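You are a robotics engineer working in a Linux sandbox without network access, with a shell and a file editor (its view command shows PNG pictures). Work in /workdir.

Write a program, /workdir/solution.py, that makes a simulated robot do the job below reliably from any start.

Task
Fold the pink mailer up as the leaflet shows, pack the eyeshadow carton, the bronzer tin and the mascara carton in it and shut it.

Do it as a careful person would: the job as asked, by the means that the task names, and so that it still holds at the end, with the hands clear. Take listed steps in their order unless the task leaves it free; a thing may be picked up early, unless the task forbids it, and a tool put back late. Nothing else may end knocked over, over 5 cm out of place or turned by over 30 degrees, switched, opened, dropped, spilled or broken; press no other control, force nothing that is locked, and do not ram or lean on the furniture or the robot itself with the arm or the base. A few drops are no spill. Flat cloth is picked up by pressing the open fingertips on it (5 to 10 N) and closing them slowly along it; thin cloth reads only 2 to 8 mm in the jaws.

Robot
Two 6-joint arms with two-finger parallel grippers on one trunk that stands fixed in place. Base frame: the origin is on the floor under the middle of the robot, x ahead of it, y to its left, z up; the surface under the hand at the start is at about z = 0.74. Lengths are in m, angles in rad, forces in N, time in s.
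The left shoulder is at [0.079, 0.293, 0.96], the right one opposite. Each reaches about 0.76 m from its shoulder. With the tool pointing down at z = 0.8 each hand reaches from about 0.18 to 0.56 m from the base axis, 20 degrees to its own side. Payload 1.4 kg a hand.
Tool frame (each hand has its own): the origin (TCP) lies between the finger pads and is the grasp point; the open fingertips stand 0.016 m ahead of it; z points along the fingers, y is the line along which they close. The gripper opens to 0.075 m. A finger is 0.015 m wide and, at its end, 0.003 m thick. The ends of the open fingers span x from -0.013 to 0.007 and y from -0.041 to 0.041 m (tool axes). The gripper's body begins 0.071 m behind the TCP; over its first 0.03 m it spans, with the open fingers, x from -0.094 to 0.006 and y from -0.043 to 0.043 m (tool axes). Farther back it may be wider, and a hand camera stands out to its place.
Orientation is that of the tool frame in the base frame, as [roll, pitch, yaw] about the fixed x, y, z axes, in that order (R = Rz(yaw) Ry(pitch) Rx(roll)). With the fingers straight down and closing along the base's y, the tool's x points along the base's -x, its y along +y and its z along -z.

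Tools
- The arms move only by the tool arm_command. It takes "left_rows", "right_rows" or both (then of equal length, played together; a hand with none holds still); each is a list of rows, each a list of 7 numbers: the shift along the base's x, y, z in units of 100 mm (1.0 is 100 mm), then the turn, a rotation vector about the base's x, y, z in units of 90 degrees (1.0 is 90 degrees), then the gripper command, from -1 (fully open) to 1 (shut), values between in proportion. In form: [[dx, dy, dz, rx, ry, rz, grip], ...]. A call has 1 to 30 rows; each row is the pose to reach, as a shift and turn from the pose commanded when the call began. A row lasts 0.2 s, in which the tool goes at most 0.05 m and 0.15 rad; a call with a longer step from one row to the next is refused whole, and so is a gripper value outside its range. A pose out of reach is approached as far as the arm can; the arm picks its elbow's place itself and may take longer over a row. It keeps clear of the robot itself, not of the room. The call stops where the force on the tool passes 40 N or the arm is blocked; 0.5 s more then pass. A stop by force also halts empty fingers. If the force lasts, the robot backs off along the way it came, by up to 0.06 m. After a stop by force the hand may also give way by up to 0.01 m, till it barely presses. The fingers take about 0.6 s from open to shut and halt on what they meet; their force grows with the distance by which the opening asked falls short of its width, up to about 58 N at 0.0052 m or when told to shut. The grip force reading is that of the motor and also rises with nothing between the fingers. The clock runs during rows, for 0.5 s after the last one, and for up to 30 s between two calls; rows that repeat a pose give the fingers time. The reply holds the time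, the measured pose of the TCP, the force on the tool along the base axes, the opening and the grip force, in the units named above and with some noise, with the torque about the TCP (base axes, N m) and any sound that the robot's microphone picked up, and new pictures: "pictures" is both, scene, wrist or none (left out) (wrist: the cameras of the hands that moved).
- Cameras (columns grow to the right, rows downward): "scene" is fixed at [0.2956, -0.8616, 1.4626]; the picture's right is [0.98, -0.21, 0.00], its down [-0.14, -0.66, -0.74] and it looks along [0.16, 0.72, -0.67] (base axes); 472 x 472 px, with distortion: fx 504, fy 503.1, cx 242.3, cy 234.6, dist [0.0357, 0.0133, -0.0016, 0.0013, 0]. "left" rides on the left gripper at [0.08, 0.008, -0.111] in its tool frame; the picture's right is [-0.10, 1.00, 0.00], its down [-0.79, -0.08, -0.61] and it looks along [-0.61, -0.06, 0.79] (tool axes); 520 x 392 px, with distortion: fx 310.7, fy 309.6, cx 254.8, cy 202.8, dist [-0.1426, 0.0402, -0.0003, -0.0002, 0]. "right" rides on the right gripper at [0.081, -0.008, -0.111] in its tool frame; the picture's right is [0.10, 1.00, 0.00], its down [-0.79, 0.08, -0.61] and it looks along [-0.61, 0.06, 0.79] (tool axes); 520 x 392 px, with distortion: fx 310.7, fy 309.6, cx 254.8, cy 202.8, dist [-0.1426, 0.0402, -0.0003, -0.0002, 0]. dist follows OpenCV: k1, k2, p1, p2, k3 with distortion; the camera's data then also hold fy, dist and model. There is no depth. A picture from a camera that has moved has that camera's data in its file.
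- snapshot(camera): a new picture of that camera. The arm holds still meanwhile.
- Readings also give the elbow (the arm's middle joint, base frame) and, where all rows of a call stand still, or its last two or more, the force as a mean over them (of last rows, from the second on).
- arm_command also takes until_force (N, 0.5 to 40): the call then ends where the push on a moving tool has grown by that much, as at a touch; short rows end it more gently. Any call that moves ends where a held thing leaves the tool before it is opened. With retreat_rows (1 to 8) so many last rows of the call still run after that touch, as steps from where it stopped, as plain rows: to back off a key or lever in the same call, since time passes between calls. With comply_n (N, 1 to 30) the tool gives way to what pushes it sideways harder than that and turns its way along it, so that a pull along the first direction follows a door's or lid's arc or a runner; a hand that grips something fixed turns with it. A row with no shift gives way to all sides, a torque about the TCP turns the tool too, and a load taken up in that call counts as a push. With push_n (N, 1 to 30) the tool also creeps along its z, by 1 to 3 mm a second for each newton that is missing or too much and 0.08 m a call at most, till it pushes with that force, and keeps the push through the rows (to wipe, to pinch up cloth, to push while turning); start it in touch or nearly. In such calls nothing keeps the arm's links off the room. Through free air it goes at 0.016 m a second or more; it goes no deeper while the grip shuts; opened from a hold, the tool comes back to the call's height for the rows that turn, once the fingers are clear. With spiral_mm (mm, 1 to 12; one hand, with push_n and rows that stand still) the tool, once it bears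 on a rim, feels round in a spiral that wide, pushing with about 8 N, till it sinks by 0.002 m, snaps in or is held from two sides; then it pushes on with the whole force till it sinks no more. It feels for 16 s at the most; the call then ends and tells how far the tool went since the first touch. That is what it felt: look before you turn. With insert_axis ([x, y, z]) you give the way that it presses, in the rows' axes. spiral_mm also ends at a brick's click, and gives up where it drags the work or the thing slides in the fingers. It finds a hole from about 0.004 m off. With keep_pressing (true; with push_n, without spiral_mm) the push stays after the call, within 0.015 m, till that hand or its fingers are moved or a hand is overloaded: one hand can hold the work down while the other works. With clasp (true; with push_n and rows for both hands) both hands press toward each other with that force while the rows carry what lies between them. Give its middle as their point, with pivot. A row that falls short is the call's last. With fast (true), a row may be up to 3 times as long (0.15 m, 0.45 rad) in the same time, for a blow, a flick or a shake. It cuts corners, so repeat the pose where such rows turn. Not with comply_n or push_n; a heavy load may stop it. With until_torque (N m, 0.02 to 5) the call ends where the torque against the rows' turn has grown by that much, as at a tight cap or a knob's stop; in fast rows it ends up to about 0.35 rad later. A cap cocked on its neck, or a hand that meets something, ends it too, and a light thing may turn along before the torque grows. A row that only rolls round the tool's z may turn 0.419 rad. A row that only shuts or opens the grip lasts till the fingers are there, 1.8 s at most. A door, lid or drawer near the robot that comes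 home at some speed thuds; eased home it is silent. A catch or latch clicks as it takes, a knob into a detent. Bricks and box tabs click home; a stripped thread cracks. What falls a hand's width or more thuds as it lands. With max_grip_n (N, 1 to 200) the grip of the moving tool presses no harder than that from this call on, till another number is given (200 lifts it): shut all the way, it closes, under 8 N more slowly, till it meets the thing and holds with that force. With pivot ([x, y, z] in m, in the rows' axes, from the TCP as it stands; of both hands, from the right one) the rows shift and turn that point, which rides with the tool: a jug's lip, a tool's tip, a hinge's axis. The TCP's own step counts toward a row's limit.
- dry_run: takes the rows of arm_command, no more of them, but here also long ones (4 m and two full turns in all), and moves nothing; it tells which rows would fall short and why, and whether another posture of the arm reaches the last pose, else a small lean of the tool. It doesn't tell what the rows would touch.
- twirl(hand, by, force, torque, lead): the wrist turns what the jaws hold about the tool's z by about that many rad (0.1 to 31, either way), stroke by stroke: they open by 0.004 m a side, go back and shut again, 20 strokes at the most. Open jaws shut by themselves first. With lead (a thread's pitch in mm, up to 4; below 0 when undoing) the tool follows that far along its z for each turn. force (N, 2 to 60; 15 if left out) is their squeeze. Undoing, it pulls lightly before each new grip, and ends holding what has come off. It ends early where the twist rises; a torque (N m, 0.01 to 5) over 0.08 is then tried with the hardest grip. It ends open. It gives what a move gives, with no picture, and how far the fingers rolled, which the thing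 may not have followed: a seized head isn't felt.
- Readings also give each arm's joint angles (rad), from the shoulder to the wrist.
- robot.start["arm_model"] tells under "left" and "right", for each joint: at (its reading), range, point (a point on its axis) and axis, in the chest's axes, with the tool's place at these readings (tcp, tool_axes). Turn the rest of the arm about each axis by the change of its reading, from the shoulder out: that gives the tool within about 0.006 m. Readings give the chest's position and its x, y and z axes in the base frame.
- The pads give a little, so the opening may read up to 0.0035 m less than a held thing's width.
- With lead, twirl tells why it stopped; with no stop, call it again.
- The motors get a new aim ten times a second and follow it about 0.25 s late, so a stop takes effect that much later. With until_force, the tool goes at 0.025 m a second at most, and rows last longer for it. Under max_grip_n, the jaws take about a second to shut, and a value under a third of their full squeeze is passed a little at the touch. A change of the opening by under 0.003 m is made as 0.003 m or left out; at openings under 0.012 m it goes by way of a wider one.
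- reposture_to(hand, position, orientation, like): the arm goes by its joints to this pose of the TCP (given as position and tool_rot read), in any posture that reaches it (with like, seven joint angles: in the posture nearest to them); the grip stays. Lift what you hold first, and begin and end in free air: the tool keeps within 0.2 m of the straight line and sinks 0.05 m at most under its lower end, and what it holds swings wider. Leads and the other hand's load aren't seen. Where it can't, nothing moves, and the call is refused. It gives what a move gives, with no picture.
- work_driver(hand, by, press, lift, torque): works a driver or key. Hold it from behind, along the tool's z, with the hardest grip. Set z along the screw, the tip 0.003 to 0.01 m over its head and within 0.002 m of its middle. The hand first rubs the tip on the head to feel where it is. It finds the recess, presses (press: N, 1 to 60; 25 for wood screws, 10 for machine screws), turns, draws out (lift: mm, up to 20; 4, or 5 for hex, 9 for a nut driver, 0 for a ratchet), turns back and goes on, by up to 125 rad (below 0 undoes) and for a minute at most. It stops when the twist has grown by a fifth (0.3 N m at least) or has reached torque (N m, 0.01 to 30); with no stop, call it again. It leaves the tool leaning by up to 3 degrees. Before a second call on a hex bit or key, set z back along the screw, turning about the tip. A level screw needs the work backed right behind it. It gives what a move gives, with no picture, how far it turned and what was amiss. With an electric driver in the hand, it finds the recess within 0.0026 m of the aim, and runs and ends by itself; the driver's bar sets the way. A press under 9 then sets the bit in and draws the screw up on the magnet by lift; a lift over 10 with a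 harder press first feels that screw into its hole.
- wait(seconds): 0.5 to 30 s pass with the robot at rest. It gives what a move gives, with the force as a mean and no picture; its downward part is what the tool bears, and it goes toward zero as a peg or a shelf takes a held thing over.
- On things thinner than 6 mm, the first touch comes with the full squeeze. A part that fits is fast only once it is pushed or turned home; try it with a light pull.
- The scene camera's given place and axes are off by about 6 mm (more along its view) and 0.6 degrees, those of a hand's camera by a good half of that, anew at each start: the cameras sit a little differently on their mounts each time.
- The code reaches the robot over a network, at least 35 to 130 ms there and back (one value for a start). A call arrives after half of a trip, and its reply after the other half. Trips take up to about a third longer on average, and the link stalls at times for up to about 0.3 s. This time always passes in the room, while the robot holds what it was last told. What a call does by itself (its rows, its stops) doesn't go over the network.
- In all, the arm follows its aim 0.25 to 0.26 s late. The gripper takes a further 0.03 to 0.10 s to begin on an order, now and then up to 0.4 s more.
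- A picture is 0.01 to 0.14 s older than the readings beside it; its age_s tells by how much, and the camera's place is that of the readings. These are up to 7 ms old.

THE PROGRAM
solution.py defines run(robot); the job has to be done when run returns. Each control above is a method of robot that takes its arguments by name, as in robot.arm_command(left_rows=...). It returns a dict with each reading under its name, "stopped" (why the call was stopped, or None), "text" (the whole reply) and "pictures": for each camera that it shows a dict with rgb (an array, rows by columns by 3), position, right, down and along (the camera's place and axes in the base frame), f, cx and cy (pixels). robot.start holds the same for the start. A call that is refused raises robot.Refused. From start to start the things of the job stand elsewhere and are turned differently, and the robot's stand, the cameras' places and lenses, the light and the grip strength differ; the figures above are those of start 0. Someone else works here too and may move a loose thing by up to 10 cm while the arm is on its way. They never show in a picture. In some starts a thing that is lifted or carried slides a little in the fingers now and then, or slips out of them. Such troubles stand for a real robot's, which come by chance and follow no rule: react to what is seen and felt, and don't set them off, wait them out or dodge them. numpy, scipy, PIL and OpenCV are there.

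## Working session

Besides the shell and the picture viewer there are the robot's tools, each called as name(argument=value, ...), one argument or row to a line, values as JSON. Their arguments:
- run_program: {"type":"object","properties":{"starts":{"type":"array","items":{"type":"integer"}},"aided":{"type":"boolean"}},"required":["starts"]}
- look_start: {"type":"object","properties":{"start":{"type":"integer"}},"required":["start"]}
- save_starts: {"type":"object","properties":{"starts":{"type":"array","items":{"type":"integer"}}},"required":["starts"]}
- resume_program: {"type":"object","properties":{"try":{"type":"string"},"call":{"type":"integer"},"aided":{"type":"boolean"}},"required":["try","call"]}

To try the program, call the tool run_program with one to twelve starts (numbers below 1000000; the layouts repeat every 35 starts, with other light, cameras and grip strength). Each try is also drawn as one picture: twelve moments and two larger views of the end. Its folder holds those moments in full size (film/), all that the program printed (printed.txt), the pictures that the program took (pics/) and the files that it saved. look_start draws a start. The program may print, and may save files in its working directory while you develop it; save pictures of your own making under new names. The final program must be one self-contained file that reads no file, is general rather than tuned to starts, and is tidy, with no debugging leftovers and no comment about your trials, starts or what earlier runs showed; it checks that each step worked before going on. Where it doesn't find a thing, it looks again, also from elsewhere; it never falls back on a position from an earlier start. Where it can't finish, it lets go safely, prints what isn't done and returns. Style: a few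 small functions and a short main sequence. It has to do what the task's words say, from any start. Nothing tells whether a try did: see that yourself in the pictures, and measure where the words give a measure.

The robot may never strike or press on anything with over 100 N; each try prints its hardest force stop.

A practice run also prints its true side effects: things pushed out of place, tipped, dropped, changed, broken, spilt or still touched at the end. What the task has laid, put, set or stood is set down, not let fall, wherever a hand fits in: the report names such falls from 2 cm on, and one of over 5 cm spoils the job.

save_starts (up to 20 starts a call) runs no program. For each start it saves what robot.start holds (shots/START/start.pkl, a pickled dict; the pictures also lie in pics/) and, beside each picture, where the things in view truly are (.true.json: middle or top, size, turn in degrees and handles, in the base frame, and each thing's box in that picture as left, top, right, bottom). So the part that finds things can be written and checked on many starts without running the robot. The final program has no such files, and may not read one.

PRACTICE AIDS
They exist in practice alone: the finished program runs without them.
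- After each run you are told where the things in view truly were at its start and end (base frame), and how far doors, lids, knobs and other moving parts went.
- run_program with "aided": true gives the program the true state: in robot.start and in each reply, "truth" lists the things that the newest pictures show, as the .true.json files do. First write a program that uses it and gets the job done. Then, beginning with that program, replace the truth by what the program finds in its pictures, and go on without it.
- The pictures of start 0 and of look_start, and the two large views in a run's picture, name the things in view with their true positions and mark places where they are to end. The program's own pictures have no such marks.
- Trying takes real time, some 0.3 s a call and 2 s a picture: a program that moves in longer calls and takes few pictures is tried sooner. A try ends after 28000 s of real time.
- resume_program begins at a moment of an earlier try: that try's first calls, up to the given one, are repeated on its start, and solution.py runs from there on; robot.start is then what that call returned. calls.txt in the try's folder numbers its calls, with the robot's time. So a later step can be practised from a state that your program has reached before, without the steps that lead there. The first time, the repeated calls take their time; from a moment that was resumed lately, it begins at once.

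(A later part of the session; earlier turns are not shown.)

run_program(
  starts=[44,39,11,12,13,14,50,18,20,21],
  aided=true,
)

```text
start 44: the program ran to its end; ended at 1265 s after 514 calls; force stops 0; side effects: none; picture: runs/076_start44/film.png
truly, at the start (base frame, m): pink mailer middle [0.428, -0.028, 0.741], turned -68.0 degrees; eyeshadow carton middle [0.477, 0.372, 0.748], turned -162.0 degrees; pink mailer inside top [0.432, -0.027, 0.743], turned -68.0 degrees; bronzer tin middle [0.603, 0.346, 0.748], turned -40.0 degrees; mascara carton middle [0.531, -0.422, 0.749], turned 132.0 degrees; pink mailer front wall middle [0.343, -0.063, 0.741], turned to 0.0 degrees (shut 90.0, open 0.0); pink mailer left inner wall middle [0.35, 0.167, 0.741], turned to 0.0 degrees (shut 90.0, open 0.0); pink mailer left wall top middle [0.364, 0.132, 0.741], turned to 0.0 degrees (shut 90.0, open 0.0); pink mailer left outer wall middle [0.378, 0.096, 0.741], turned to -0.0 degrees (shut 90.0, open 0.0); pink mailer left front ear middle [0.3, 0.049, 0.741], turned to -0.0 degrees (shut 90.0, open 0.0); pink mailer right front ear middle [0.389, -0.174, 0.741], turned to -0.0 degrees (shut 90.0, open 0.0); pink mailer left back ear middle [0.468, 0.117, 0.741], turned to 0.0 degrees (shut 90.0, open 0.0); pink mailer right outer wall middle [0.479, -0.153, 0.741], turned to -0.0 degrees (shut 90.0, open 0.0); pink mailer right wall top middle [0.493, -0.189, 0.741], turned to 0.0 degrees (shut 90.0, open 0.0); pink mailer back wall middle [0.514, 0.006, 0.741], turned to -0.0 degrees (shut 90.0, open 0.0); pink mailer right inner wall middle [0.507, -0.224, 0.741], turned to 0.0 degrees (shut 90.0, open 0.0)
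truly, at the end (base frame, m): pink mailer left wall top middle [0.379, 0.094, 0.812], turned to 90.4 degrees (shut 90.0, open 0.0); pink mailer right wall top middle [0.394, -0.096, 0.813], turned to 90.1 degrees (shut 90.0, open 0.0); pink mailer left outer wall middle [0.379, 0.097, 0.777], turned to 89.6 degrees (shut 90.0, open 0.0); pink mailer right outer wall middle [0.395, -0.099, 0.777], turned to 89.6 degrees (shut 90.0, open 0.0); pink mailer left inner wall middle [0.38, 0.09, 0.778], turned to 89.0 degrees (shut 90.0, open 0.0); pink mailer left lid wing middle [0.382, 0.084, 0.784], turned to 93.5 degrees (shut 90.0, open 0.0); pink mailer right inner wall middle [0.394, -0.092, 0.778], turned to 89.3 degrees (shut 90.0, open 0.0); pink mailer right lid wing middle [0.395, -0.086, 0.784], turned to 93.9 degrees (shut 90.0, open 0.0); pink mailer lid middle [0.387, -0.001, 0.81], turned to 91.5 degrees (shut 90.0, open 0.0); pink mailer front wall middle [0.33, -0.006, 0.777], turned to 89.4 degrees (shut 90.0, open 0.0)
truly, parts that move: pink mailer front wall turns from 90 (shut) to 0 (open) degrees: 0 at the start, 0 to 147.1 on the way, 89.4 at the end; pink mailer left inner wall turns from 90 (shut) to 0 (open) degrees: 0 at the start, 0 to 111 on the way, 89 at the end; pink mailer left wall top turns from 90 (shut) to 0 (open) degrees: 0 at the start, -0.2 to 90.9 on the way, 90.4 at the end; pink mailer left outer wall turns from 90 (shut) to 0 (open) degrees: -0 at the start, -0.3 to 91.8 on the way, 89.6 at the end; pink mailer left front ear turns from 90 (shut) to 0 (open) degrees: -0 at the start, -27.9 to 153.6 on the way, 89.5 at the end; pink mailer right front ear turns from 90 (shut) to 0 (open) degrees: -0 at the start, -27.9 to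 156.3 on the way, 89.5 at the end; pink mailer left back ear turns from 90 (shut) to 0 (open) degrees: 0 at the start, -38.4 to 163.3 on the way, 89.5 at the end; pink mailer right outer wall turns from 90 (shut) to 0 (open) degrees: -0 at the start, -0 to 90.4 on the way, 89.6 at the end
[s0 call 53 t=75]
[s1 call 67 t=106]
[s2 call 135 t=299]
[s3 call 162 t=382]
[s4 call 248 t=644]
[s5 call 286 t=725]
[s6 call 347 t=883]
[s7 call 411 t=1013]
[s8 call 434 t=1056]
[s9 call 456 t=1096]
[s10 call 502 t=1222]
[s11 call 514 t=1264]
DONE

start 39: the program ran to its end; ended at 1316 s after 547 calls; force stops 0; side effects: none; picture: runs/076_start39/film.png
truly, at the start (base frame, m): pink mailer middle [0.365, 0.172, 0.741], turned -123.0 degrees; eyeshadow carton middle [0.357, 0.506, 0.748], turned 74.0 degrees; pink mailer inside top [0.368, 0.169, 0.743], turned -123.0 degrees; bronzer tin middle [0.507, 0.459, 0.748], turned 153.0 degrees; mascara carton middle [0.415, -0.259, 0.749], turned 117.0 degrees; pink mailer right wall top middle [0.271, 0.026, 0.741], turned to 0.0 degrees (shut 90.0, open 0.0); pink mailer right inner wall middle [0.25, -0.006, 0.741], turned to 0.0 degrees (shut 90.0, open 0.0); pink mailer right outer wall middle [0.292, 0.059, 0.741], turned to -0.0 degrees (shut 90.0, open 0.0); pink mailer right back ear middle [0.376, 0.021, 0.741], turned to 0.0 degrees (shut 90.0, open 0.0); pink mailer right front ear middle [0.223, 0.12, 0.741], turned to -0.0 degrees (shut 90.0, open 0.0); pink mailer left front ear middle [0.353, 0.322, 0.741], turned to -0.0 degrees (shut 90.0, open 0.0); pink mailer right lid wing middle [0.456, -0.022, 0.741], turned to 0.0 degrees (shut 90.0, open 0.0); pink mailer back wall middle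 [0.442, 0.122, 0.741], turned to -0.0 degrees (shut 90.0, open 0.0); pink mailer front wall middle [0.287, 0.221, 0.741], turned to 0.0 degrees (shut 90.0, open 0.0); pink mailer left outer wall middle [0.437, 0.284, 0.741], turned to -0.0 degrees (shut 90.0, open 0.0); pink mailer left wall top middle [0.458, 0.317, 0.741], turned to 0.0 degrees (shut 90.0, open 0.0)
truly, at the end (base frame, m): pink mailer left wall top middle [0.365, 0.096, 0.813], turned to 89.7 degrees (shut 90.0, open 0.0); pink mailer right wall top middle [0.376, -0.094, 0.813], turned to 89.8 degrees (shut 90.0, open 0.0); pink mailer left outer wall middle [0.365, 0.099, 0.777], turned to 89.6 degrees (shut 90.0, open 0.0); pink mailer right outer wall middle [0.376, -0.098, 0.777], turned to 89.6 degrees (shut 90.0, open 0.0); pink mailer left inner wall middle [0.365, 0.092, 0.778], turned to 89.7 degrees (shut 90.0, open 0.0); pink mailer left lid wing middle [0.368, 0.086, 0.784], turned to 92.9 degrees (shut 90.0, open 0.0); pink mailer right inner wall middle [0.376, -0.09, 0.778], turned to 89.6 degrees (shut 90.0, open 0.0); pink mailer lid middle [0.371, 0.001, 0.81], turned to 91.4 degrees (shut 90.0, open 0.0); pink mailer front wall middle [0.314, -0.002, 0.777], turned to 89.3 degrees (shut 90.0, open 0.0); pink mailer back wall middle [0.426, 0.004, 0.777], turned to 91.1 degrees (shut 90.0, open 0.0)
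truly, parts that move: pink mailer right wall top turns from 90 (shut) to 0 (open) degrees: 0 at the start, -0.1 to 99.1 on the way, 89.8 at the end; pink mailer right inner wall turns from 90 (shut) to 0 (open) degrees: 0 at the start, 0 to 107.2 on the way, 89.6 at the end; pink mailer right outer wall turns from 90 (shut) to 0 (open) degrees: -0 at the start, -0 to 90.4 on the way, 89.6 at the end; pink mailer right back ear turns from 90 (shut) to 0 (open) degrees: 0 at the start, -46.8 to 159.8 on the way, 89.5 at the end; pink mailer right front ear turns from 90 (shut) to 0 (open) degrees: -0 at the start, -30.8 to 157.8 on the way, 89.6 at the end; pink mailer left front ear turns from 90 (shut) to 0 (open) degrees: -0 at the start, -30.8 to 155.8 on the way, 89.6 at the end; pink mailer right lid wing turns from 90 (shut) to 0 (open) degrees: 0 at the start, 0 to 155.9 on the way, 92.5 at the end; pink mailer back wall turns from 90 (shut) to 0 (open) degrees: -0 at the start, -0.4 to 153.1 on the way, 91.1 at the end
[s0 call 53 t=74]
67 TROUBLE the mascara carton is not in the fingers
[s1 call 101 t=176]
[s2 call 186 t=408]
[s3 call 213 t=490]
[s4 call 299 t=748]
[s5 call 337 t=831]
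[s6 call 393 t=968]
[s7 call 445 t=1072]
[s8 call 467 t=1113]
[s9 call 489 t=1152]
[s10 call 535 t=1273]
[s11 call 547 t=1316]
DONE

start 11: the program ran to its end; ended at 1338 s after 559 calls; force stops 2, the hardest at 40 N; side effects: none; picture: runs/076_start11/film.png
truly, at the start (base frame, m): pink mailer middle [0.401, -0.114, 0.741], turned -86.0 degrees; eyeshadow carton middle [0.44, 0.213, 0.748], turned -69.0 degrees; pink mailer inside top [0.405, -0.114, 0.743], turned -86.0 degrees; bronzer tin middle [0.569, 0.196, 0.748], turned 148.0 degrees; mascara carton middle [0.445, -0.45, 0.749], turned -27.0 degrees; pink mailer front wall middle [0.309, -0.121, 0.741], turned to -0.0 degrees (shut 90.0, open 0.0); pink mailer right front ear middle [0.32, -0.241, 0.741], turned to -0.0 degrees (shut 90.0, open 0.0); pink mailer left front ear middle [0.301, -0.002, 0.741], turned to -0.0 degrees (shut 90.0, open 0.0); pink mailer right outer wall middle [0.411, -0.248, 0.741], turned to -0.0 degrees (shut 90.0, open 0.0); pink mailer right wall top middle [0.414, -0.287, 0.741], turned to 0.0 degrees (shut 90.0, open 0.0); pink mailer left outer wall middle [0.39, 0.019, 0.741], turned to -0.0 degrees (shut 90.0, open 0.0); pink mailer back wall middle [0.493, -0.107, 0.741], turned to -0.0 degrees (shut 90.0, open 0.0); pink mailer right inner wall middle [0.417, -0.325, 0.741], turned to 0.0 degrees (shut 90.0, open 0.0); pink mailer right back ear middle [0.501, -0.227, 0.741], turned to 0.0 degrees (shut 90.0, open 0.0); pink mailer left wall top middle [0.387, 0.058, 0.741], turned to 0.0 degrees (shut 90.0, open 0.0); pink mailer left back ear middle [0.482, 0.013, 0.741], turned to 0.0 degrees (shut 90.0, open 0.0)
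truly, at the end (base frame, m): pink mailer left wall top middle [0.358, 0.099, 0.813], turned to 88.2 degrees (shut 90.0, open 0.0); pink mailer right wall top middle [0.374, -0.091, 0.813], turned to 90.4 degrees (shut 90.0, open 0.0); pink mailer left outer wall middle [0.358, 0.102, 0.777], turned to 89.6 degrees (shut 90.0, open 0.0); pink mailer left lid wing middle [0.361, 0.091, 0.784], turned to 89.7 degrees (shut 90.0, open 0.0); pink mailer left inner wall middle [0.359, 0.095, 0.778], turned to 91.3 degrees (shut 90.0, open 0.0); pink mailer right outer wall middle [0.374, -0.095, 0.777], turned to 89.6 degrees (shut 90.0, open 0.0); pink mailer right inner wall middle [0.373, -0.087, 0.778], turned to 89.1 degrees (shut 90.0, open 0.0); pink mailer right lid wing middle [0.374, -0.082, 0.784], turned to 92.9 degrees (shut 90.0, open 0.0); pink mailer lid middle [0.366, 0.004, 0.81], turned to 91.4 degrees (shut 90.0, open 0.0); pink mailer front wall middle [0.309, -0.001, 0.777], turned to 89.3 degrees (shut 90.0, open 0.0); pink mailer back wall middle [0.422, 0.008, 0.777], turned to 91.0 degrees (shut 90.0, open 0.0); red t-shirt middle [0.653, 0.464, 0.784], its own corners (two of the hem, then the upper outer ends) [[0.66, 0.37, 0.743], [0.634, 0.474, 0.742], [0.781, 0.383, 0.752], [0.593, 0.395, 0.741]], the middle of its top edge [0.684, 0.574, 0.745], 12% lying open
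truly, parts that move: pink mailer front wall turns from 90 (shut) to 0 (open) degrees: -0 at the start, -0 to 153.4 on the way, 89.3 at the end; pink mailer right front ear turns from 90 (shut) to 0 (open) degrees: -0 at the start, -52.4 to 157.2 on the way, 89.5 at the end; pink mailer left front ear turns from 90 (shut) to 0 (open) degrees: -0 at the start, -52.4 to 157.8 on the way, 89.5 at the end; pink mailer right outer wall turns from 90 (shut) to 0 (open) degrees: -0 at the start, -0.3 to 90.4 on the way, 89.6 at the end; pink mailer right wall top turns from 90 (shut) to 0 (open) degrees: 0 at the start, -0.2 to 99.2 on the way, 90.4 at the end; pink mailer left outer wall turns from 90 (shut) to 0 (open) degrees: -0 at the start, -0 to 90.6 on the way, 89.6 at the end; pink mailer back wall turns from 90 (shut) to 0 (open) degrees: -0 at the start, -0 to 151.1 on the way, 91 at the end; pink mailer right inner wall turns from 90 (shut) to 0 (open) degrees: 0 at the start, 0 to 107.5 on the way, 89.1 at the end
[s0 call 53 t=76]
89 TROUBLE the bronzer tin is not in the fingers
[s1 call 105 t=184]
133 TROUBLE stopped in row 12 (right hand): the force on the tool passed its limit at 40 N (the readings are from 
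[s2 call 168 t=361]
[s3 call 205 t=465]
[s4 call 291 t=725]
298 TROUBLE stopped in row 7 (right hand): the force on the tool passed its limit at 40 N (the readings are from a
[s5 call 347 t=841]
[s6 call 405 t=984]
[s7 call 457 t=1090]
[s8 call 479 t=1130]
[s9 call 501 t=1169]
[s10 call 547 t=1296]
[s11 call 559 t=1338]
DONE

start 12: the program ran to its end; ended at 1384 s after 635 calls; force stops 1, the hardest at 40 N; side effects: none; picture: runs/076_start12/film.png
truly, at the start (base frame, m): pink mailer middle [0.461, 0.094, 0.741], turned -121.0 degrees; eyeshadow carton middle [0.432, 0.375, 0.748], turned 144.0 degrees; pink mailer inside top [0.465, 0.091, 0.743], turned -121.0 degrees; bronzer tin middle [0.587, 0.409, 0.748], turned 60.0 degrees; mascara carton middle [0.447, -0.389, 0.749], turned -178.0 degrees; pink mailer right front ear middle [0.322, 0.036, 0.741], turned to -0.0 degrees (shut 90.0, open 0.0); pink mailer right inner wall middle [0.354, -0.088, 0.741], turned to 0.0 degrees (shut 90.0, open 0.0); pink mailer right wall top middle [0.373, -0.055, 0.741], turned to 0.0 degrees (shut 90.0, open 0.0); pink mailer right outer wall middle [0.393, -0.022, 0.741], turned to -0.0 degrees (shut 90.0, open 0.0); pink mailer front wall middle [0.382, 0.14, 0.741], turned to 0.0 degrees (shut 90.0, open 0.0); pink mailer left front ear middle [0.444, 0.243, 0.741], turned to -0.0 degrees (shut 90.0, open 0.0); pink mailer right back ear middle [0.478, -0.056, 0.741], turned to 0.0 degrees (shut 90.0, open 0.0); pink mailer left outer wall middle [0.529, 0.209, 0.741], turned to -0.0 degrees (shut 90.0, open 0.0); pink mailer left wall top middle [0.549, 0.242, 0.741], turned to 0.0 degrees (shut 90.0, open 0.0); pink mailer left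 inner wall middle [0.569, 0.275, 0.741], turned to 0.0 degrees (shut 90.0, open 0.0); pink mailer back wall middle [0.541, 0.047, 0.741], turned to -0.0 degrees (shut 90.0, open 0.0)
truly, at the end (base frame, m): pink mailer middle [0.375, 0.013, 0.741], turned -88.0 degrees; eyeshadow carton middle [0.368, -0.016, 0.751], turned 93.0 degrees; pink mailer inside top [0.379, 0.013, 0.743], turned -88.0 degrees; bronzer tin middle [0.572, 0.4, 0.748], turned 62.0 degrees; mascara carton middle [0.413, 0.011, 0.752], turned -87.0 degrees; pink mailer left lid wing middle [0.436, 0.129, 0.866], turned to 1.2 degrees (shut 90.0, open 0.0); pink mailer left wall top middle [0.371, 0.108, 0.813], turned to 89.9 degrees (shut 90.0, open 0.0); pink mailer right lid wing middle [0.439, -0.097, 0.868], turned to 15.9 degrees (shut 90.0, open 0.0); pink mailer left outer wall middle [0.371, 0.111, 0.777], turned to 89.6 degrees (shut 90.0, open 0.0); pink mailer right wall top middle [0.379, -0.082, 0.813], turned to 81.7 degrees (shut 90.0, open 0.0); pink mailer left inner wall middle [0.371, 0.104, 0.778], turned to 89.5 degrees (shut 90.0, open 0.0); pink mailer tuck flap middle [0.456, 0.016, 0.952], turned to -0.1 degrees (shut 90.0, open 0.0); pink mailer right outer wall middle [0.379, -0.086, 0.777], turned to 89.7 degrees (shut 90.0, open 0.0); pink mailer right inner wall middle [0.378, -0.079, 0.779], turned to 97.7 degrees (shut 90.0, open 0.0); pink mailer right back ear middle [0.41, -0.081, 0.776], turned to 89.5 degrees (shut 90.0, open 0.0); pink mailer lid middle [0.441, 0.015, 0.867], turned to -9.2 degrees (shut 90.0, open 0.0)
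truly, parts that move: pink mailer right front ear turns from 90 (shut) to 0 (open) degrees: -0 at the start, -58.8 to 155.1 on the way, 89.5 at the end; pink mailer right inner wall turns from 90 (shut) to 0 (open) degrees: 0 at the start, -16.6 to 106.7 on the way, 97.7 at the end; pink mailer right wall top turns from 90 (shut) to 0 (open) degrees: 0 at the start, -14.6 to 98.9 on the way, 81.7 at the end; pink mailer right outer wall turns from 90 (shut) to 0 (open) degrees: -0 at the start, -0.4 to 90.3 on the way, 89.7 at the end; pink mailer front wall turns from 90 (shut) to 0 (open) degrees: 0 at the start, 0 to 155.2 on the way, 89.9 at the end; pink mailer left front ear turns from 90 (shut) to 0 (open) degrees: -0 at the start, -58.8 to 159.6 on the way, 89.5 at the end; pink mailer right back ear turns from 90 (shut) to 0 (open) degrees: 0 at the start, -52 to 158.2 on the way, 89.5 at the end; pink mailer left outer wall turns from 90 (shut) to 0 (open) degrees: -0 at the start, -0.1 to 90.5 on the way, 89.6 at the end
[s0 call 52 t=71]
[s1 call 82 t=136]
123 TROUBLE stopped in row 12 (right hand): the force on the tool passed its limit at 40 N (the readings are from 
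[s2 call 160 t=349]
[s3 call 187 t=432]
[s4 call 273 t=693]
[s5 call 311 t=775]
[s6 call 376 t=933]
[s7 call 434 t=1046]
[s8 call 462 t=1103]
477 TROUBLE the bronzer tin is not in the fingers
512 TROUBLE left hand out of reach, approached as far as the arm can: row 5 (row 5: the arm can't take that pose f
543 TROUBLE a pose is out of the left arm's reach
570 TROUBLE a pose is out of the left arm's reach
609 TROUBLE left hand out of reach, approached as far as the arm can: row 1 (row 1: the arm can't take that pose f
FAILED packing the bronzer tin left hand out of reach, approached as far as the arm can: row 1 (row 1: the arm can't take that pose from this posture; short by 0.008 m and 0.035 rad)

start 13: the program ran to its end; ended at 1659 s after 754 calls; force stops 4, the hardest at 76 N; side effects: none; picture: runs/076_start13/film.png
truly, at the start (base frame, m): pink mailer middle [0.351, 0.12, 0.741], turned -104.0 degrees; eyeshadow carton middle [0.289, 0.372, 0.748], turned -175.0 degrees; pink mailer inside top [0.355, 0.119, 0.743], turned -104.0 degrees; bronzer tin middle [0.513, 0.337, 0.748], turned 104.0 degrees; mascara carton middle [0.424, -0.39, 0.749], turned -120.0 degrees; pink mailer right wall top middle [0.309, -0.048, 0.741], turned to 0.0 degrees (shut 90.0, open 0.0); pink mailer left front ear middle [0.292, 0.258, 0.741], turned to -0.0 degrees (shut 90.0, open 0.0); pink mailer right inner wall middle [0.3, -0.085, 0.741], turned to 0.0 degrees (shut 90.0, open 0.0); pink mailer right outer wall middle [0.318, -0.01, 0.741], turned to -0.0 degrees (shut 90.0, open 0.0); pink mailer left outer wall middle [0.383, 0.25, 0.741], turned to -0.0 degrees (shut 90.0, open 0.0); pink mailer left wall top middle [0.393, 0.287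, 0.741], turned to 0.0 degrees (shut 90.0, open 0.0); pink mailer right front ear middle [0.234, 0.025, 0.741], turned to -0.0 degrees (shut 90.0, open 0.0); pink mailer left inner wall middle [0.402, 0.325, 0.741], turned to 0.0 degrees (shut 90.0, open 0.0); pink mailer right back ear middle [0.409, -0.019, 0.741], turned to 0.0 degrees (shut 90.0, open 0.0); pink mailer left back ear middle [0.468, 0.214, 0.741], turned to 0.0 degrees (shut 90.0, open 0.0); pink mailer front wall middle [0.262, 0.142, 0.741], turned to 0.0 degrees (shut 90.0, open 0.0)
truly, at the end (base frame, m): pink mailer middle [0.392, 0.001, 0.741], turned -92.0 degrees; eyeshadow carton middle [0.363, -0.01, 0.751], turned 88.0 degrees; bronzer tin middle [0.384, 0.04, 0.769], turned 58.0 degrees; mascara carton middle [0.404, 0.027, 0.752], turned -91.0 degrees; pink mailer right wall top middle [0.386, -0.138, 0.801], turned to 70.8 degrees (shut 90.0, open 0.0); pink mailer right lid wing middle [0.419, -0.085, 0.867], turned to 96.1 degrees (shut 90.0, open 0.0); pink mailer right inner wall middle [0.388, -0.102, 0.811], turned to 44.3 degrees (shut 90.0, open 0.0); pink mailer left lid wing middle [0.425, 0.085, 0.867], turned to 93.0 degrees (shut 90.0, open 0.0); pink mailer right outer wall middle [0.387, -0.119, 0.77], turned to 53.1 degrees (shut 90.0, open 0.0); pink mailer right front ear middle [0.356, -0.095, 0.776], turned to 85.5 degrees (shut 90.0, open 0.0); pink mailer left wall top middle [0.396, 0.096, 0.813], turned to 88.8 degrees (shut 90.0, open 0.0); pink mailer left front ear middle [0.363, 0.097, 0.776], turned to 89.5 degrees (shut 90.0, open 0.0); pink mailer tuck flap middle [0.422, 0.0, 0.941], turned to 53.6 degrees (shut 90.0, open 0.0); pink mailer right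 back ear middle [0.42, -0.095, 0.776], turned to 91.7 degrees (shut 90.0, open 0.0); pink mailer left outer wall middle [0.396, 0.099, 0.777], turned to 89.6 degrees (shut 90.0, open 0.0); pink mailer left inner wall middle [0.395, 0.092, 0.778], turned to 90.7 degrees (shut 90.0, open 0.0)
truly, parts that move: pink mailer right wall top turns from 90 (shut) to 0 (open) degrees: 0 at the start, -14.3 to 89.3 on the way, 70.8 at the end; pink mailer left front ear turns from 90 (shut) to 0 (open) degrees: -0 at the start, -39.9 to 156.5 on the way, 89.5 at the end; pink mailer right inner wall turns from 90 (shut) to 0 (open) degrees: 0 at the start, -17.6 to 60 on the way, 44.3 at the end; pink mailer right outer wall turns from 90 (shut) to 0 (open) degrees: -0 at the start, -1.9 to 90.6 on the way, 53.1 at the end; pink mailer left outer wall turns from 90 (shut) to 0 (open) degrees: -0 at the start, -0.1 to 90.9 on the way, 89.6 at the end; pink mailer left wall top turns from 90 (shut) to 0 (open) degrees: 0 at the start, -0.3 to 90.9 on the way, 88.8 at the end; pink mailer right front ear turns from 90 (shut) to 0 (open) degrees: -0 at the start, -39.9 to 141.6 on the way, 85.5 at the end; pink mailer left inner wall turns from 90 (shut) to 0 (open) degrees: 0 at the start, 0 to 110.5 on the way, 90.7 at the end
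[s0 call 53 t=73]
[s1 call 95 t=165]
130 TROUBLE stopped in row 10 (right hand): the force on the tool passed its limit at 40 N (the readings are from 
[s2 call 186 t=391]
[s3 call 213 t=473]
[s4 call 332 t=847]
[s5 call 370 t=928]
451 TROUBLE the tabs of the right wall do not lock
[s6 call 463 t=1120]
[s7 call 537 t=1268]
[s8 call 583 t=1348]
[s9 call 629 t=1427]
[s10 call 686 t=1568]
686 TROUBLE a pose is out of the left arm's reach
698 TROUBLE a pose is out of the left arm's reach
710 TROUBLE a pose is out of the left arm's reach
722 TROUBLE a pose is out of the left arm's reach
734 TROUBLE a pose is out of the left arm's reach
FAILED shutting the lid a pose is out of the left arm's reach

start 14: the program ran to its end; ended at 1273 s after 516 calls; force stops 0; side effects: none; picture: runs/076_start14/film.png
truly, at the start (base frame, m): pink mailer middle [0.406, -0.066, 0.741], turned -113.0 degrees; eyeshadow carton middle [0.395, 0.235, 0.748], turned 113.0 degrees; pink mailer inside top [0.41, -0.068, 0.743], turned -113.0 degrees; bronzer tin middle [0.526, 0.26, 0.748], turned -127.0 degrees; mascara carton middle [0.403, -0.422, 0.749], turned 177.0 degrees; pink mailer right outer wall middle [0.354, -0.189, 0.741], turned to -0.0 degrees (shut 90.0, open 0.0); pink mailer left front ear middle [0.37, 0.08, 0.741], turned to -0.0 degrees (shut 90.0, open 0.0); pink mailer right wall top middle [0.338, -0.225, 0.741], turned to 0.0 degrees (shut 90.0, open 0.0); pink mailer right back ear middle [0.442, -0.212, 0.741], turned to 0.0 degrees (shut 90.0, open 0.0); pink mailer right inner wall middle [0.324, -0.26, 0.741], turned to 0.0 degrees (shut 90.0, open 0.0); pink mailer right front ear middle [0.276, -0.141, 0.741], turned to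 -0.0 degrees (shut 90.0, open 0.0); pink mailer front wall middle [0.322, -0.03, 0.741], turned to 0.0 degrees (shut 90.0, open 0.0); pink mailer left outer wall middle [0.458, 0.057, 0.741], turned to -0.0 degrees (shut 90.0, open 0.0); pink mailer left wall top middle [0.474, 0.093, 0.741], turned to 0.0 degrees (shut 90.0, open 0.0); pink mailer back wall middle [0.491, -0.102, 0.741], turned to -0.0 degrees (shut 90.0, open 0.0); pink mailer left inner wall middle [0.488, 0.128, 0.741], turned to 0.0 degrees (shut 90.0, open 0.0)
truly, at the end (base frame, m): pink mailer right wall top middle [0.388, -0.107, 0.813], turned to 90.3 degrees (shut 90.0, open 0.0); pink mailer left wall top middle [0.378, 0.083, 0.813], turned to 90.2 degrees (shut 90.0, open 0.0); pink mailer right outer wall middle [0.388, -0.11, 0.777], turned to 89.6 degrees (shut 90.0, open 0.0); pink mailer right inner wall middle [0.388, -0.103, 0.778], turned to 89.1 degrees (shut 90.0, open 0.0); pink mailer left outer wall middle [0.378, 0.087, 0.777], turned to 89.6 degrees (shut 90.0, open 0.0); pink mailer left inner wall middle [0.379, 0.079, 0.778], turned to 89.2 degrees (shut 90.0, open 0.0); pink mailer lid middle [0.384, -0.012, 0.81], turned to 91.4 degrees (shut 90.0, open 0.0); pink mailer front wall middle [0.326, -0.015, 0.777], turned to 89.4 degrees (shut 90.0, open 0.0); pink mailer back wall middle [0.439, -0.009, 0.777], turned to 91.0 degrees (shut 90.0, open 0.0); red t-shirt middle [0.6, 0.439, 0.776], its own corners (two of the hem, then the upper outer ends) [[0.619, 0.36, 0.742], [0.583, 0.456, 0.742], [0.74, 0.391, 0.753], [0.549, 0.372, 0.741]], the middle of its top edge [0.625, 0.572, 0.744], 13% lying open
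truly, parts that move: pink mailer right outer wall turns from 90 (shut) to 0 (open) degrees: -0 at the start, -0 to 90.4 on the way, 89.6 at the end; pink mailer left front ear turns from 90 (shut) to 0 (open) degrees: -0 at the start, -28.2 to 154.8 on the way, 89.5 at the end; pink mailer right wall top turns from 90 (shut) to 0 (open) degrees: 0 at the start, -0.1 to 99.3 on the way, 90.3 at the end; pink mailer right back ear turns from 90 (shut) to 0 (open) degrees: 0 at the start, -37.1 to 158.1 on the way, 89.5 at the end; pink mailer right inner wall turns from 90 (shut) to 0 (open) degrees: 0 at the start, -0.1 to 107.8 on the way, 89.1 at the end; pink mailer right front ear turns from 90 (shut) to 0 (open) degrees: -0 at the start, -28.2 to 156.9 on the way, 89.5 at the end; pink mailer front wall turns from 90 (shut) to 0 (open) degrees: 0 at the start, 0 to 147.3 on the way, 89.4 at the end; pink mailer left outer wall turns from 90 (shut) to 0 (open) degrees: -0 at the start, -0.2 to 90.7 on the way, 89.6 at the end
[s0 call 53 t=76]
[s1 call 95 t=172]
[s2 call 159 t=356]
[s3 call 196 t=461]
[s4 call 282 t=723]
[s5 call 320 t=809]
[s6 call 379 t=956]
[s7 call 414 t=1028]
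[s8 call 436 t=1068]
[s9 call 458 t=1106]
[s10 call 504 t=1230]
[s11 call 516 t=1273]
DONE

start 50: the program ran to its end; ended at 1334 s after 544 calls; force stops 0; side effects: none; picture: runs/076_start50/film.png
truly, at the start (base frame, m): pink mailer middle [0.317, -0.014, 0.741], turned -154.0 degrees; eyeshadow carton middle [0.249, 0.218, 0.748], turned -65.0 degrees; pink mailer inside top [0.319, -0.018, 0.743], turned -154.0 degrees; bronzer tin middle [0.459, 0.25, 0.748], turned 127.0 degrees; mascara carton middle [0.346, -0.503, 0.749], turned -103.0 degrees; pink mailer back wall middle [0.357, -0.097, 0.741], turned to -0.0 degrees (shut 90.0, open 0.0); pink mailer right back ear middle [0.248, -0.148, 0.741], turned to 0.0 degrees (shut 90.0, open 0.0); pink mailer right lid wing middle [0.294, -0.228, 0.741], turned to 0.0 degrees (shut 90.0, open 0.0); pink mailer lid middle [0.396, -0.179, 0.741], turned to -0.0 degrees (shut 90.0, open 0.0); pink mailer right outer wall middle [0.196, -0.072, 0.741], turned to -0.0 degrees (shut 90.0, open 0.0); pink mailer left back ear middle [0.464, -0.044, 0.741], turned to 0.0 degrees (shut 90.0, open 0.0); pink mailer front wall middle [0.277, 0.068, 0.741], turned to 0.0 degrees (shut 90.0, open 0.0); pink mailer tuck flap middle [0.434, -0.257, 0.741], turned to -0.0 degrees (shut 90.0, open 0.0); pink mailer left front ear middle [0.386, 0.119, 0.741], turned to -0.0 degrees (shut 90.0, open 0.0); pink mailer left lid wing middle [0.498, -0.129, 0.741], turned to 0.0 degrees (shut 90.0, open 0.0); pink mailer right front ear middle [0.169, 0.015, 0.741], turned to -0.0 degrees (shut 90.0, open 0.0)
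truly, at the end (base frame, m): pink mailer right wall top middle [0.37, -0.094, 0.813], turned to 90.1 degrees (shut 90.0, open 0.0); pink mailer left wall top middle [0.364, 0.096, 0.813], turned to 89.3 degrees (shut 90.0, open 0.0); pink mailer right outer wall middle [0.371, -0.098, 0.777], turned to 89.6 degrees (shut 90.0, open 0.0); pink mailer left outer wall middle [0.364, 0.099, 0.777], turned to 89.6 degrees (shut 90.0, open 0.0); pink mailer right inner wall middle [0.37, -0.091, 0.778], turned to 89.3 degrees (shut 90.0, open 0.0); pink mailer left inner wall middle [0.364, 0.092, 0.778], turned to 90.1 degrees (shut 90.0, open 0.0); pink mailer left lid wing middle [0.366, 0.086, 0.784], turned to 94.1 degrees (shut 90.0, open 0.0); red t-shirt middle [0.498, 0.464, 0.775], its own corners (two of the hem, then the upper outer ends) [[0.51, 0.365, 0.742], [0.483, 0.475, 0.742], [0.632, 0.384, 0.752], [0.441, 0.395, 0.741]], the middle of its top edge [0.536, 0.575, 0.744], 13% lying open; pink mailer lid middle [0.368, 0.001, 0.81], turned to 91.4 degrees (shut 90.0, open 0.0); pink mailer front wall middle [0.31, -0.001, 0.777], turned to 89.3 degrees (shut 90.0, open 0.0)
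truly, parts that move: pink mailer back wall turns from 90 (shut) to 0 (open) degrees: -0 at the start, -0.1 to 155.1 on the way, 91 at the end; pink mailer right back ear turns from 90 (shut) to 0 (open) degrees: 0 at the start, -54.3 to 158.6 on the way, 89.6 at the end; pink mailer right lid wing turns from 90 (shut) to 0 (open) degrees: 0 at the start, -0.1 to 154.6 on the way, 91.7 at the end; pink mailer lid turns from 90 (shut) to 0 (open) degrees: -0 at the start, -13 to 91.4 on the way, 91.4 at the end; pink mailer right outer wall turns from 90 (shut) to 0 (open) degrees: -0 at the start, -0.5 to 90.4 on the way, 89.6 at the end; pink mailer left back ear turns from 90 (shut) to 0 (open) degrees: 0 at the start, -54.3 to 158.2 on the way, 89.6 at the end; pink mailer front wall turns from 90 (shut) to 0 (open) degrees: 0 at the start, 0 to 155.1 on the way, 89.3 at the end; pink mailer tuck flap turns from 90 (shut) to 0 (open) degrees: -0 at the start, -0.9 to 123.2 on the way, 88.3 at the end
[s0 call 53 t=76]
[s1 call 106 t=193]
[s2 call 170 t=376]
[s3 call 207 t=480]
[s4 call 293 t=743]
[s5 call 331 t=827]
[s6 call 391 t=973]
[s7 call 430 t=1058]
[s8 call 458 t=1112]
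[s9 call 486 t=1167]
[s10 call 532 t=1291]
[s11 call 544 t=1334]
DONE

start 18: the program ran to its end; ended at 1343 s after 570 calls; force stops 0; side effects: none; picture: runs/076_start18/film.png
truly, at the start (base frame, m): pink mailer middle [0.393, -0.015, 0.741], turned -125.0 degrees; eyeshadow carton middle [0.398, 0.263, 0.748], turned -1.0 degrees; pink mailer inside top [0.396, -0.017, 0.743], turned -125.0 degrees; bronzer tin middle [0.447, 0.346, 0.748], turned -174.0 degrees; mascara carton middle [0.446, -0.471, 0.749], turned 149.0 degrees; pink mailer right outer wall middle [0.317, -0.126, 0.741], turned to -0.0 degrees (shut 90.0, open 0.0); pink mailer right wall top middle [0.295, -0.158, 0.741], turned to 0.0 degrees (shut 90.0, open 0.0); pink mailer front wall middle [0.317, 0.037, 0.741], turned to 0.0 degrees (shut 90.0, open 0.0); pink mailer left front ear middle [0.386, 0.135, 0.741], turned to -0.0 degrees (shut 90.0, open 0.0); pink mailer right front ear middle [0.25, -0.063, 0.741], turned to -0.0 degrees (shut 90.0, open 0.0); pink mailer right inner wall middle [0.273, -0.189, 0.741], turned to 0.0 degrees (shut 90.0, open 0.0); pink mailer right back ear middle [0.399, -0.166, 0.741], turned to 0.0 degrees (shut 90.0, open 0.0); pink mailer left outer wall middle [0.469, 0.095, 0.741], turned to -0.0 degrees (shut 90.0, open 0.0); pink mailer back wall middle [0.469, -0.067, 0.741], turned to -0.0 degrees (shut 90.0, open 0.0); pink mailer left wall top middle [0.491, 0.127, 0.741], turned to 0.0 degrees (shut 90.0, open 0.0); pink mailer right lid wing middle [0.479, -0.212, 0.741], turned to 0.0 degrees (shut 90.0, open 0.0)
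truly, at the end (base frame, m): pink mailer right wall top middle [0.379, -0.095, 0.813], turned to 89.9 degrees (shut 90.0, open 0.0); pink mailer left wall top middle [0.37, 0.095, 0.813], turned to 90.0 degrees (shut 90.0, open 0.0); pink mailer right outer wall middle [0.379, -0.098, 0.777], turned to 89.6 degrees (shut 90.0, open 0.0); pink mailer left outer wall middle [0.37, 0.099, 0.777], turned to 89.6 degrees (shut 90.0, open 0.0); pink mailer right inner wall middle [0.379, -0.091, 0.778], turned to 89.5 degrees (shut 90.0, open 0.0); pink mailer left inner wall middle [0.37, 0.091, 0.778], turned to 89.4 degrees (shut 90.0, open 0.0); pink mailer left lid wing middle [0.372, 0.085, 0.784], turned to 94.2 degrees (shut 90.0, open 0.0); pink mailer lid middle [0.375, 0.0, 0.81], turned to 91.4 degrees (shut 90.0, open 0.0); pink mailer front wall middle [0.318, -0.003, 0.777], turned to 89.3 degrees (shut 90.0, open 0.0); pink mailer back wall middle [0.43, 0.003, 0.777], turned to 91.0 degrees (shut 90.0, open 0.0); red t-shirt middle [0.603, 0.513, 0.781], its own corners (two of the hem, then the upper outer ends) [[0.611, 0.42, 0.743], [0.584, 0.524, 0.742], [0.732, 0.434, 0.752], [0.544, 0.444, 0.741]], the middle of its top edge [0.634, 0.624, 0.745], 12% lying open
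truly, parts that move: pink mailer right outer wall turns from 90 (shut) to 0 (open) degrees: -0 at the start, -0.2 to 90.4 on the way, 89.6 at the end; pink mailer right wall top turns from 90 (shut) to 0 (open) degrees: 0 at the start, -0.1 to 99.1 on the way, 89.9 at the end; pink mailer front wall turns from 90 (shut) to 0 (open) degrees: 0 at the start, 0 to 153.3 on the way, 89.3 at the end; pink mailer left front ear turns from 90 (shut) to 0 (open) degrees: -0 at the start, -51.8 to 155.1 on the way, 89.5 at the end; pink mailer right front ear turns from 90 (shut) to 0 (open) degrees: -0 at the start, -51.8 to 156.1 on the way, 89.5 at the end; pink mailer right inner wall turns from 90 (shut) to 0 (open) degrees: 0 at the start, -0.1 to 109.6 on the way, 89.5 at the end; pink mailer right back ear turns from 90 (shut) to 0 (open) degrees: 0 at the start, -34.7 to 157.9 on the way, 89.5 at the end; pink mailer left outer wall turns from 90 (shut) to 0 (open) degrees: -0 at the start, -0.1 to 91 on the way, 89.6 at the end
[s0 call 53 t=74]
[s1 call 95 t=165]
[s2 call 171 t=368]
[s3 call 208 t=471]
[s4 call 294 t=728]
[s5 call 332 t=811]
[s6 call 392 t=960]
[s7 call 444 t=1067]
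[s8 call 466 t=1105]
475 TROUBLE the bronzer tin is not in the fingers
[s9 call 512 t=1178]
[s10 call 558 t=1301]
[s11 call 570 t=1343]
DONE

start 20: the program ran to its end; ended at 1179 s after 487 calls; force stops 1, the hardest at 40 N; side effects: none; picture: runs/076_start20/film.png
truly, at the start (base frame, m): pink mailer middle [0.342, 0.08, 0.741], turned -115.0 degrees; eyeshadow carton middle [0.313, 0.439, 0.748], turned -1.0 degrees; pink mailer inside top [0.345, 0.078, 0.743], turned -115.0 degrees; bronzer tin middle [0.427, 0.421, 0.748], turned -91.0 degrees; mascara carton middle [0.341, -0.335, 0.749], turned -85.0 degrees; pink mailer left front ear middle [0.309, 0.227, 0.741], turned to -0.0 degrees (shut 90.0, open 0.0); pink mailer right outer wall middle [0.286, -0.042, 0.741], turned to -0.0 degrees (shut 90.0, open 0.0); pink mailer right wall top middle [0.27, -0.077, 0.741], turned to 0.0 degrees (shut 90.0, open 0.0); pink mailer right front ear middle [0.209, 0.008, 0.741], turned to -0.0 degrees (shut 90.0, open 0.0); pink mailer right inner wall middle [0.254, -0.112, 0.741], turned to 0.0 degrees (shut 90.0, open 0.0); pink mailer left inner wall middle [0.43, 0.272, 0.741], turned to 0.0 degrees (shut 90.0, open 0.0); pink mailer left wall top middle [0.414, 0.237, 0.741], turned to 0.0 degrees (shut 90.0, open 0.0); pink mailer right back ear middle [0.374, -0.067, 0.741], turned to 0.0 degrees (shut 90.0, open 0.0); pink mailer left outer wall middle [0.398, 0.202, 0.741], turned to -0.0 degrees (shut 90.0, open 0.0); pink mailer front wall middle [0.258, 0.118, 0.741], turned to 0.0 degrees (shut 90.0, open 0.0); pink mailer back wall middle [0.426, 0.042, 0.741], turned to -0.0 degrees (shut 90.0, open 0.0)
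truly, at the end (base frame, m): pink mailer middle [0.387, 0.0, 0.741], turned -87.0 degrees; pink mailer left wall top middle [0.382, 0.095, 0.812], turned to 90.6 degrees (shut 90.0, open 0.0); pink mailer right wall top middle [0.391, -0.095, 0.812], turned to 90.8 degrees (shut 90.0, open 0.0); pink mailer right outer wall middle [0.391, -0.098, 0.777], turned to 89.6 degrees (shut 90.0, open 0.0); pink mailer left outer wall middle [0.382, 0.099, 0.777], turned to 89.6 degrees (shut 90.0, open 0.0); pink mailer right inner wall middle [0.391, -0.091, 0.777], turned to 88.7 degrees (shut 90.0, open 0.0); pink mailer left lid wing middle [0.384, 0.087, 0.784], turned to 90.1 degrees (shut 90.0, open 0.0); pink mailer left inner wall middle [0.382, 0.092, 0.777], turned to 88.9 degrees (shut 90.0, open 0.0); pink mailer right lid wing middle [0.393, -0.086, 0.784], turned to 91.4 degrees (shut 90.0, open 0.0); pink mailer lid middle [0.387, 0.0, 0.81], turned to 91.4 degrees (shut 90.0, open 0.0); pink mailer front wall middle [0.33, -0.002, 0.777], turned to 89.3 degrees (shut 90.0, open 0.0); red t-shirt middle [0.502, 0.614, 0.784], its own corners (two of the hem, then the upper outer ends) [[0.51, 0.52, 0.743], [0.484, 0.624, 0.742], [0.631, 0.533, 0.752], [0.443, 0.545, 0.741]], the middle of its top edge [0.534, 0.724, 0.745], 12% lying open
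truly, parts that move: pink mailer left front ear turns from 90 (shut) to 0 (open) degrees: -0 at the start, -27.9 to 157.2 on the way, 89.5 at the end; pink mailer right outer wall turns from 90 (shut) to 0 (open) degrees: -0 at the start, -0 to 90.4 on the way, 89.6 at the end; pink mailer right wall top turns from 90 (shut) to 0 (open) degrees: 0 at the start, -0.1 to 99.1 on the way, 90.8 at the end; pink mailer right front ear turns from 90 (shut) to 0 (open) degrees: -0 at the start, -27.9 to 157.7 on the way, 89.5 at the end; pink mailer right inner wall turns from 90 (shut) to 0 (open) degrees: 0 at the start, 0 to 107.4 on the way, 88.7 at the end; pink mailer left inner wall turns from 90 (shut) to 0 (open) degrees: 0 at the start, 0 to 110.8 on the way, 88.9 at the end; pink mailer left wall top turns from 90 (shut) to 0 (open) degrees: 0 at the start, -0.2 to 91.4 on the way, 90.6 at the end; pink mailer right back ear turns from 90 (shut) to 0 (open) degrees: 0 at the start, -63.3 to 162.6 on the way, 89.5 at the end
[s0 call 53 t=74]
[s1 call 78 t=134]
96 TROUBLE stopped in row 13 (right hand): the force on the tool passed its limit at 40 N (the readings are from 
[s2 call 151 t=322]
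[s3 call 188 t=426]
[s4 call 263 t=659]
[s5 call 301 t=742]
[s6 call 350 t=867]
[s7 call 385 t=935]
[s8 call 407 t=975]
[s9 call 429 t=1012]
[s10 call 475 t=1136]
[s11 call 487 t=1179]
DONE

start 21: the program ran to its end; ended at 1242 s after 509 calls; force stops 0; side effects: none; picture: runs/076_start21/film.png
truly, at the start (base frame, m): pink mailer middle [0.437, -0.051, 0.741], turned -79.0 degrees; eyeshadow carton middle [0.389, 0.293, 0.748], turned 50.0 degrees; pink mailer inside top [0.44, -0.05, 0.743], turned -79.0 degrees; bronzer tin middle [0.595, 0.341, 0.748], turned 114.0 degrees; mascara carton middle [0.472, -0.388, 0.749], turned 128.0 degrees; pink mailer right front ear middle [0.371, -0.186, 0.741], turned to -0.0 degrees (shut 90.0, open 0.0); pink mailer front wall middle [0.347, -0.069, 0.741], turned to 0.0 degrees (shut 90.0, open 0.0); pink mailer right outer wall middle [0.463, -0.182, 0.741], turned to -0.0 degrees (shut 90.0, open 0.0); pink mailer right wall top middle [0.47, -0.22, 0.741], turned to 0.0 degrees (shut 90.0, open 0.0); pink mailer right inner wall middle [0.478, -0.258, 0.741], turned to 0.0 degrees (shut 90.0, open 0.0); pink mailer right back ear middle [0.549, -0.151, 0.741], turned to 0.0 degrees (shut 90.0, open 0.0); pink mailer left front ear middle [0.324, 0.049, 0.741], turned to -0.0 degrees (shut 90.0, open 0.0); pink mailer back wall middle [0.527, -0.033, 0.741], turned to -0.0 degrees (shut 90.0, open 0.0); pink mailer left wall top middle [0.403, 0.119, 0.741], turned to 0.0 degrees (shut 90.0, open 0.0); pink mailer left inner wall middle [0.395, 0.156, 0.741], turned to 0.0 degrees (shut 90.0, open 0.0); pink mailer left outer wall middle [0.41, 0.081, 0.741], turned to -0.0 degrees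 (shut 90.0, open 0.0)
truly, at the end (base frame, m): pink mailer middle [0.373, 0.001, 0.741], turned -84.0 degrees; pink mailer left wall top middle [0.363, 0.095, 0.813], turned to 89.2 degrees (shut 90.0, open 0.0); pink mailer right wall top middle [0.383, -0.094, 0.812], turned to 90.6 degrees (shut 90.0, open 0.0); pink mailer left outer wall middle [0.363, 0.099, 0.777], turned to 89.6 degrees (shut 90.0, open 0.0); pink mailer right outer wall middle [0.384, -0.097, 0.777], turned to 89.6 degrees (shut 90.0, open 0.0); pink mailer left inner wall middle [0.364, 0.092, 0.778], turned to 90.3 degrees (shut 90.0, open 0.0); pink mailer left lid wing middle [0.366, 0.087, 0.784], turned to 91.7 degrees (shut 90.0, open 0.0); pink mailer right inner wall middle [0.383, -0.09, 0.777], turned to 88.8 degrees (shut 90.0, open 0.0); pink mailer right lid wing middle [0.384, -0.085, 0.784], turned to 92.1 degrees (shut 90.0, open 0.0); pink mailer lid middle [0.374, 0.001, 0.81], turned to 91.5 degrees (shut 90.0, open 0.0); pink mailer front wall middle [0.317, -0.005, 0.777], turned to 89.4 degrees (shut 90.0, open 0.0); pink mailer back wall middle [0.429, 0.007, 0.777], turned to 90.9 degrees (shut 90.0, open 0.0)
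truly, parts that move: pink mailer right front ear turns from 90 (shut) to 0 (open) degrees: -0 at the start, -29.2 to 158 on the way, 89.5 at the end; pink mailer front wall turns from 90 (shut) to 0 (open) degrees: 0 at the start, 0 to 147.5 on the way, 89.4 at the end; pink mailer right outer wall turns from 90 (shut) to 0 (open) degrees: -0 at the start, -0.1 to 90.4 on the way, 89.6 at the end; pink mailer right wall top turns from 90 (shut) to 0 (open) degrees: 0 at the start, -0.1 to 99.2 on the way, 90.6 at the end; pink mailer right inner wall turns from 90 (shut) to 0 (open) degrees: 0 at the start, 0 to 106.6 on the way, 88.8 at the end; pink mailer right back ear turns from 90 (shut) to 0 (open) degrees: 0 at the start, -47.4 to 157.5 on the way, 89.5 at the end; pink mailer left front ear turns from 90 (shut) to 0 (open) degrees: -0 at the start, -29.2 to 156.2 on the way, 89.5 at the end; pink mailer back wall turns from 90 (shut) to 0 (open) degrees: -0 at the start, -0.4 to 153.3 on the way, 90.9 at the end
[s0 call 53 t=76]
[s1 call 78 t=135]
[s2 call 132 t=294]
[s3 call 159 t=378]
[s4 call 245 t=640]
[s5 call 283 t=726]
[s6 call 327 t=841]
[s7 call 379 t=949]
[s8 call 401 t=990]
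414 TROUBLE a pose is out of the left arm's reach
[s9 call 451 t=1075]
[s10 call 497 t=1199]
[s11 call 509 t=1241]
DONE
```

```bash
cd /workdir; sed -n '/# the inner/,$p' runs/076_start12/log.txt | cut -c1-260 | head -50
```

```text
# the inner side walls
314 pinched 2.5 l[ -1. -61.  44.] e[-1. -1. -3.] 
321 == 428,-0,-90 err 1,1,-1.2 RFE:82/78 RLW:-0/11 LFE:86/80 | @422,12,0,-89,0 FW=91 LOW=10 RIW=1
328 rolled w32.4 l[-83.  16.  20.] e[4. 0. 3.] FW=87 LBE=92 LFE=93 LIW=70 LOW=90 LWT=88 eyes=431,299,8,-174,0
336 G14 w9.6 a90.3 b69.1 u91.5 z1.5 c0 | w9.2 a90.2 b90.8 u92.1 z-1.0 c2 | seated w18.5 a90.3 b90.7 u91.6 z-1.0 c2 l[-97.   8.  11.] e[-3. -8.  1.] BW=88 LBE=90 LFE=90 LIW=89 LWT=91
343 == 429,-0,-90 err 1,1,-1.5 RLW:-0/11 LOW:93/90 | 
350 rolled w32.4 r[77. 18. 18.] e[-10.   2.   1.] @435,21,0,-81,0 RBE=92 RFE=92 RIW=62 ROW=90 RWT=99
359 G45 w9.4 a89.8 b74.5 u92.1 z0.9 c2 | w18.3 a89.7 b77.7 u90.9 z0.6 c2 r[89. 16. 19.] e[-1. -0. -1.] RBE=90 RFE=90 RIW=102 RWT=78
369 G45 w9.2 a89.7 b80.3 u92.2 z0.3 c4 | seated w17.9 a89.7 b81.5 u91.9 z0.1 c4 r[86. 10.  4.] e[-8. -6. -6.] FW=89 RIW=99 RWT=82
376 == 442,5,-83 err 2,-1,-0.7 ROW:95/90 RWT:90/82 RIW:90/98 RLW:-0/16 | @435,19,0,-82,0 lid=-6 RLW=16
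# packing the mascara carton
379 pinched 2.5 l[ -1. -59.  45.] e[-1. -0. -2.] @436,19,2,-82,1
386 == 380,2,-90 err 2,4,-1.7 RWT:90/82 RIW:90/98 RLW:-0/16 | @373,12,0,-88,0 BW=90
394 items [ 440. -398.    1.] [442. 285.   3.] [608. 390.  85.] 
401 picked eyeshadow carton w51.0 h3.6 eyes=431,298,31,-174,0
403 set eyeshadow carton w51.0 e[-3. -1.  6.] eyes=417,387,8,-179,0
413 items [ 440. -398.    1.] [430. 373.  -1.] [607. 390. 169.] 
421 picked mascara carton w19.6 h2.8 masc=444,-388,31,-178,0
426 set mascara carton w19.6 e[-2. -1. -2.] masc=410,11,15,-88,21
431 inside mascara carton 0.45 [ 8. 41.] @376,13,0,-88,0 masc=414,11,12,-88,0
434 == 383,3,-90 err 2,3,-1.7 RWT:90/82 RIW:90/98 RLW:-0/16 | 
# packing the eyeshadow carton
442 items [431. 372.   0.] [607. 390. 180.] 
449 picked eyeshadow carton w51.0 h4.1 eyes=415,386,32,-178,0
454 set eyeshadow carton w51.1 e[-1.  1.  4.] lid=-10 eyes=370,-16,12,92,2
459 inside eyeshadow carton 2.08 [ 30. -10.] eyes=368,-16,11,93,0
462 == 380,3,-90 err -0,3,-1.5 RWT:90/82 RIW:90/98 RLW:-0/16 | 
# packing the bronzer tin
470 items [606. 390. 173.] 
477 picked bronzer tin w0.0 h8.4 bron=590,412,8,59,0
477 TROUBLE the bronzer tin is not in the fingers 
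487 FAULT stopped in row 11 (left hand): the arm was blocked (hand on the robot's body); the commanded pose is now the measured one [[-0.13, -0.18, 2.14, 1.0, 1.19, -0.78]]
489 FAULT stopped in row 2 (left hand): the arm was blocked; the commanded pose is now the measured one [[-0.13, -0.17, 2.16, 1.03, 1.19, -0.78]]
IK left 4mm 1deg [0.285 0.316 1.037] [-0.3  -0.19  1.72  1.51  1.15 -0.97]
496 == 380,4,-90 err -0,4,-1.7 RWT:90/82 RIW:90/98 RLW:-0/16 | 
499 inside bronzer tin 0.12 [-46.  -9.] 
507 items [609. 393.  84.] 
512 FAULT left hand out of reach, approached as far as the arm can: row 5 (row 5: the arm can't take that pose from this posture; short by 0.012 m and 0.017 rad) [[-0.2, 1.41, 0.28, 1.36, 1.53, -0.26]]
512 TROUBLE left hand out of reach, approached as far as the arm can: row 5 (row 5: the arm can't take that pose from this posture; short by 0.012 m and 0.017 rad) 
514 FAULT stopped in row 2 (left hand): the arm was blocked; the commanded pose is now the measured one [[-0.2, 1.35, 0.3, 1.33, 1.53, -0.26]]
IK left 23mm 5deg [0.569 0.398 0.865] [-0.22  1.37  0.06  1.51  1.53 -0.26]
522 FAULT stopped in row 12 (left hand): the arm was blocked; the commanded pose is now the measured one [[-0.13, -0.16, 2.15, 1.03, 1.19, -0.78]]
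529 == 380,3,-90 err -0,4,-1.5 RWT:90/82 RIW:90/98 RLW:-0/16 | 
532 inside bronzer tin 0.16 [-46.  -9.] 
540 items [608. 391. 174.] 
543 TROUBLE a pose is out of the left arm's reach 
548 FAULT left hand out of reach, approached as far as the arm can: row 3 (row 3: the arm can't take that pose from this posture; short by 0.016 m and 0.017 rad) [[-0.19, 1.24, 0.24, 1.44, 1.54, -0.25]]
556 == 380,4,-89 err -0,4,-1.4 RWT:90/82 RIW:90/98 RLW:-0/16 | 
559 inside bronzer tin 0.14 [-46.  -9.] 
567 items [608. 393. 176.] 
```

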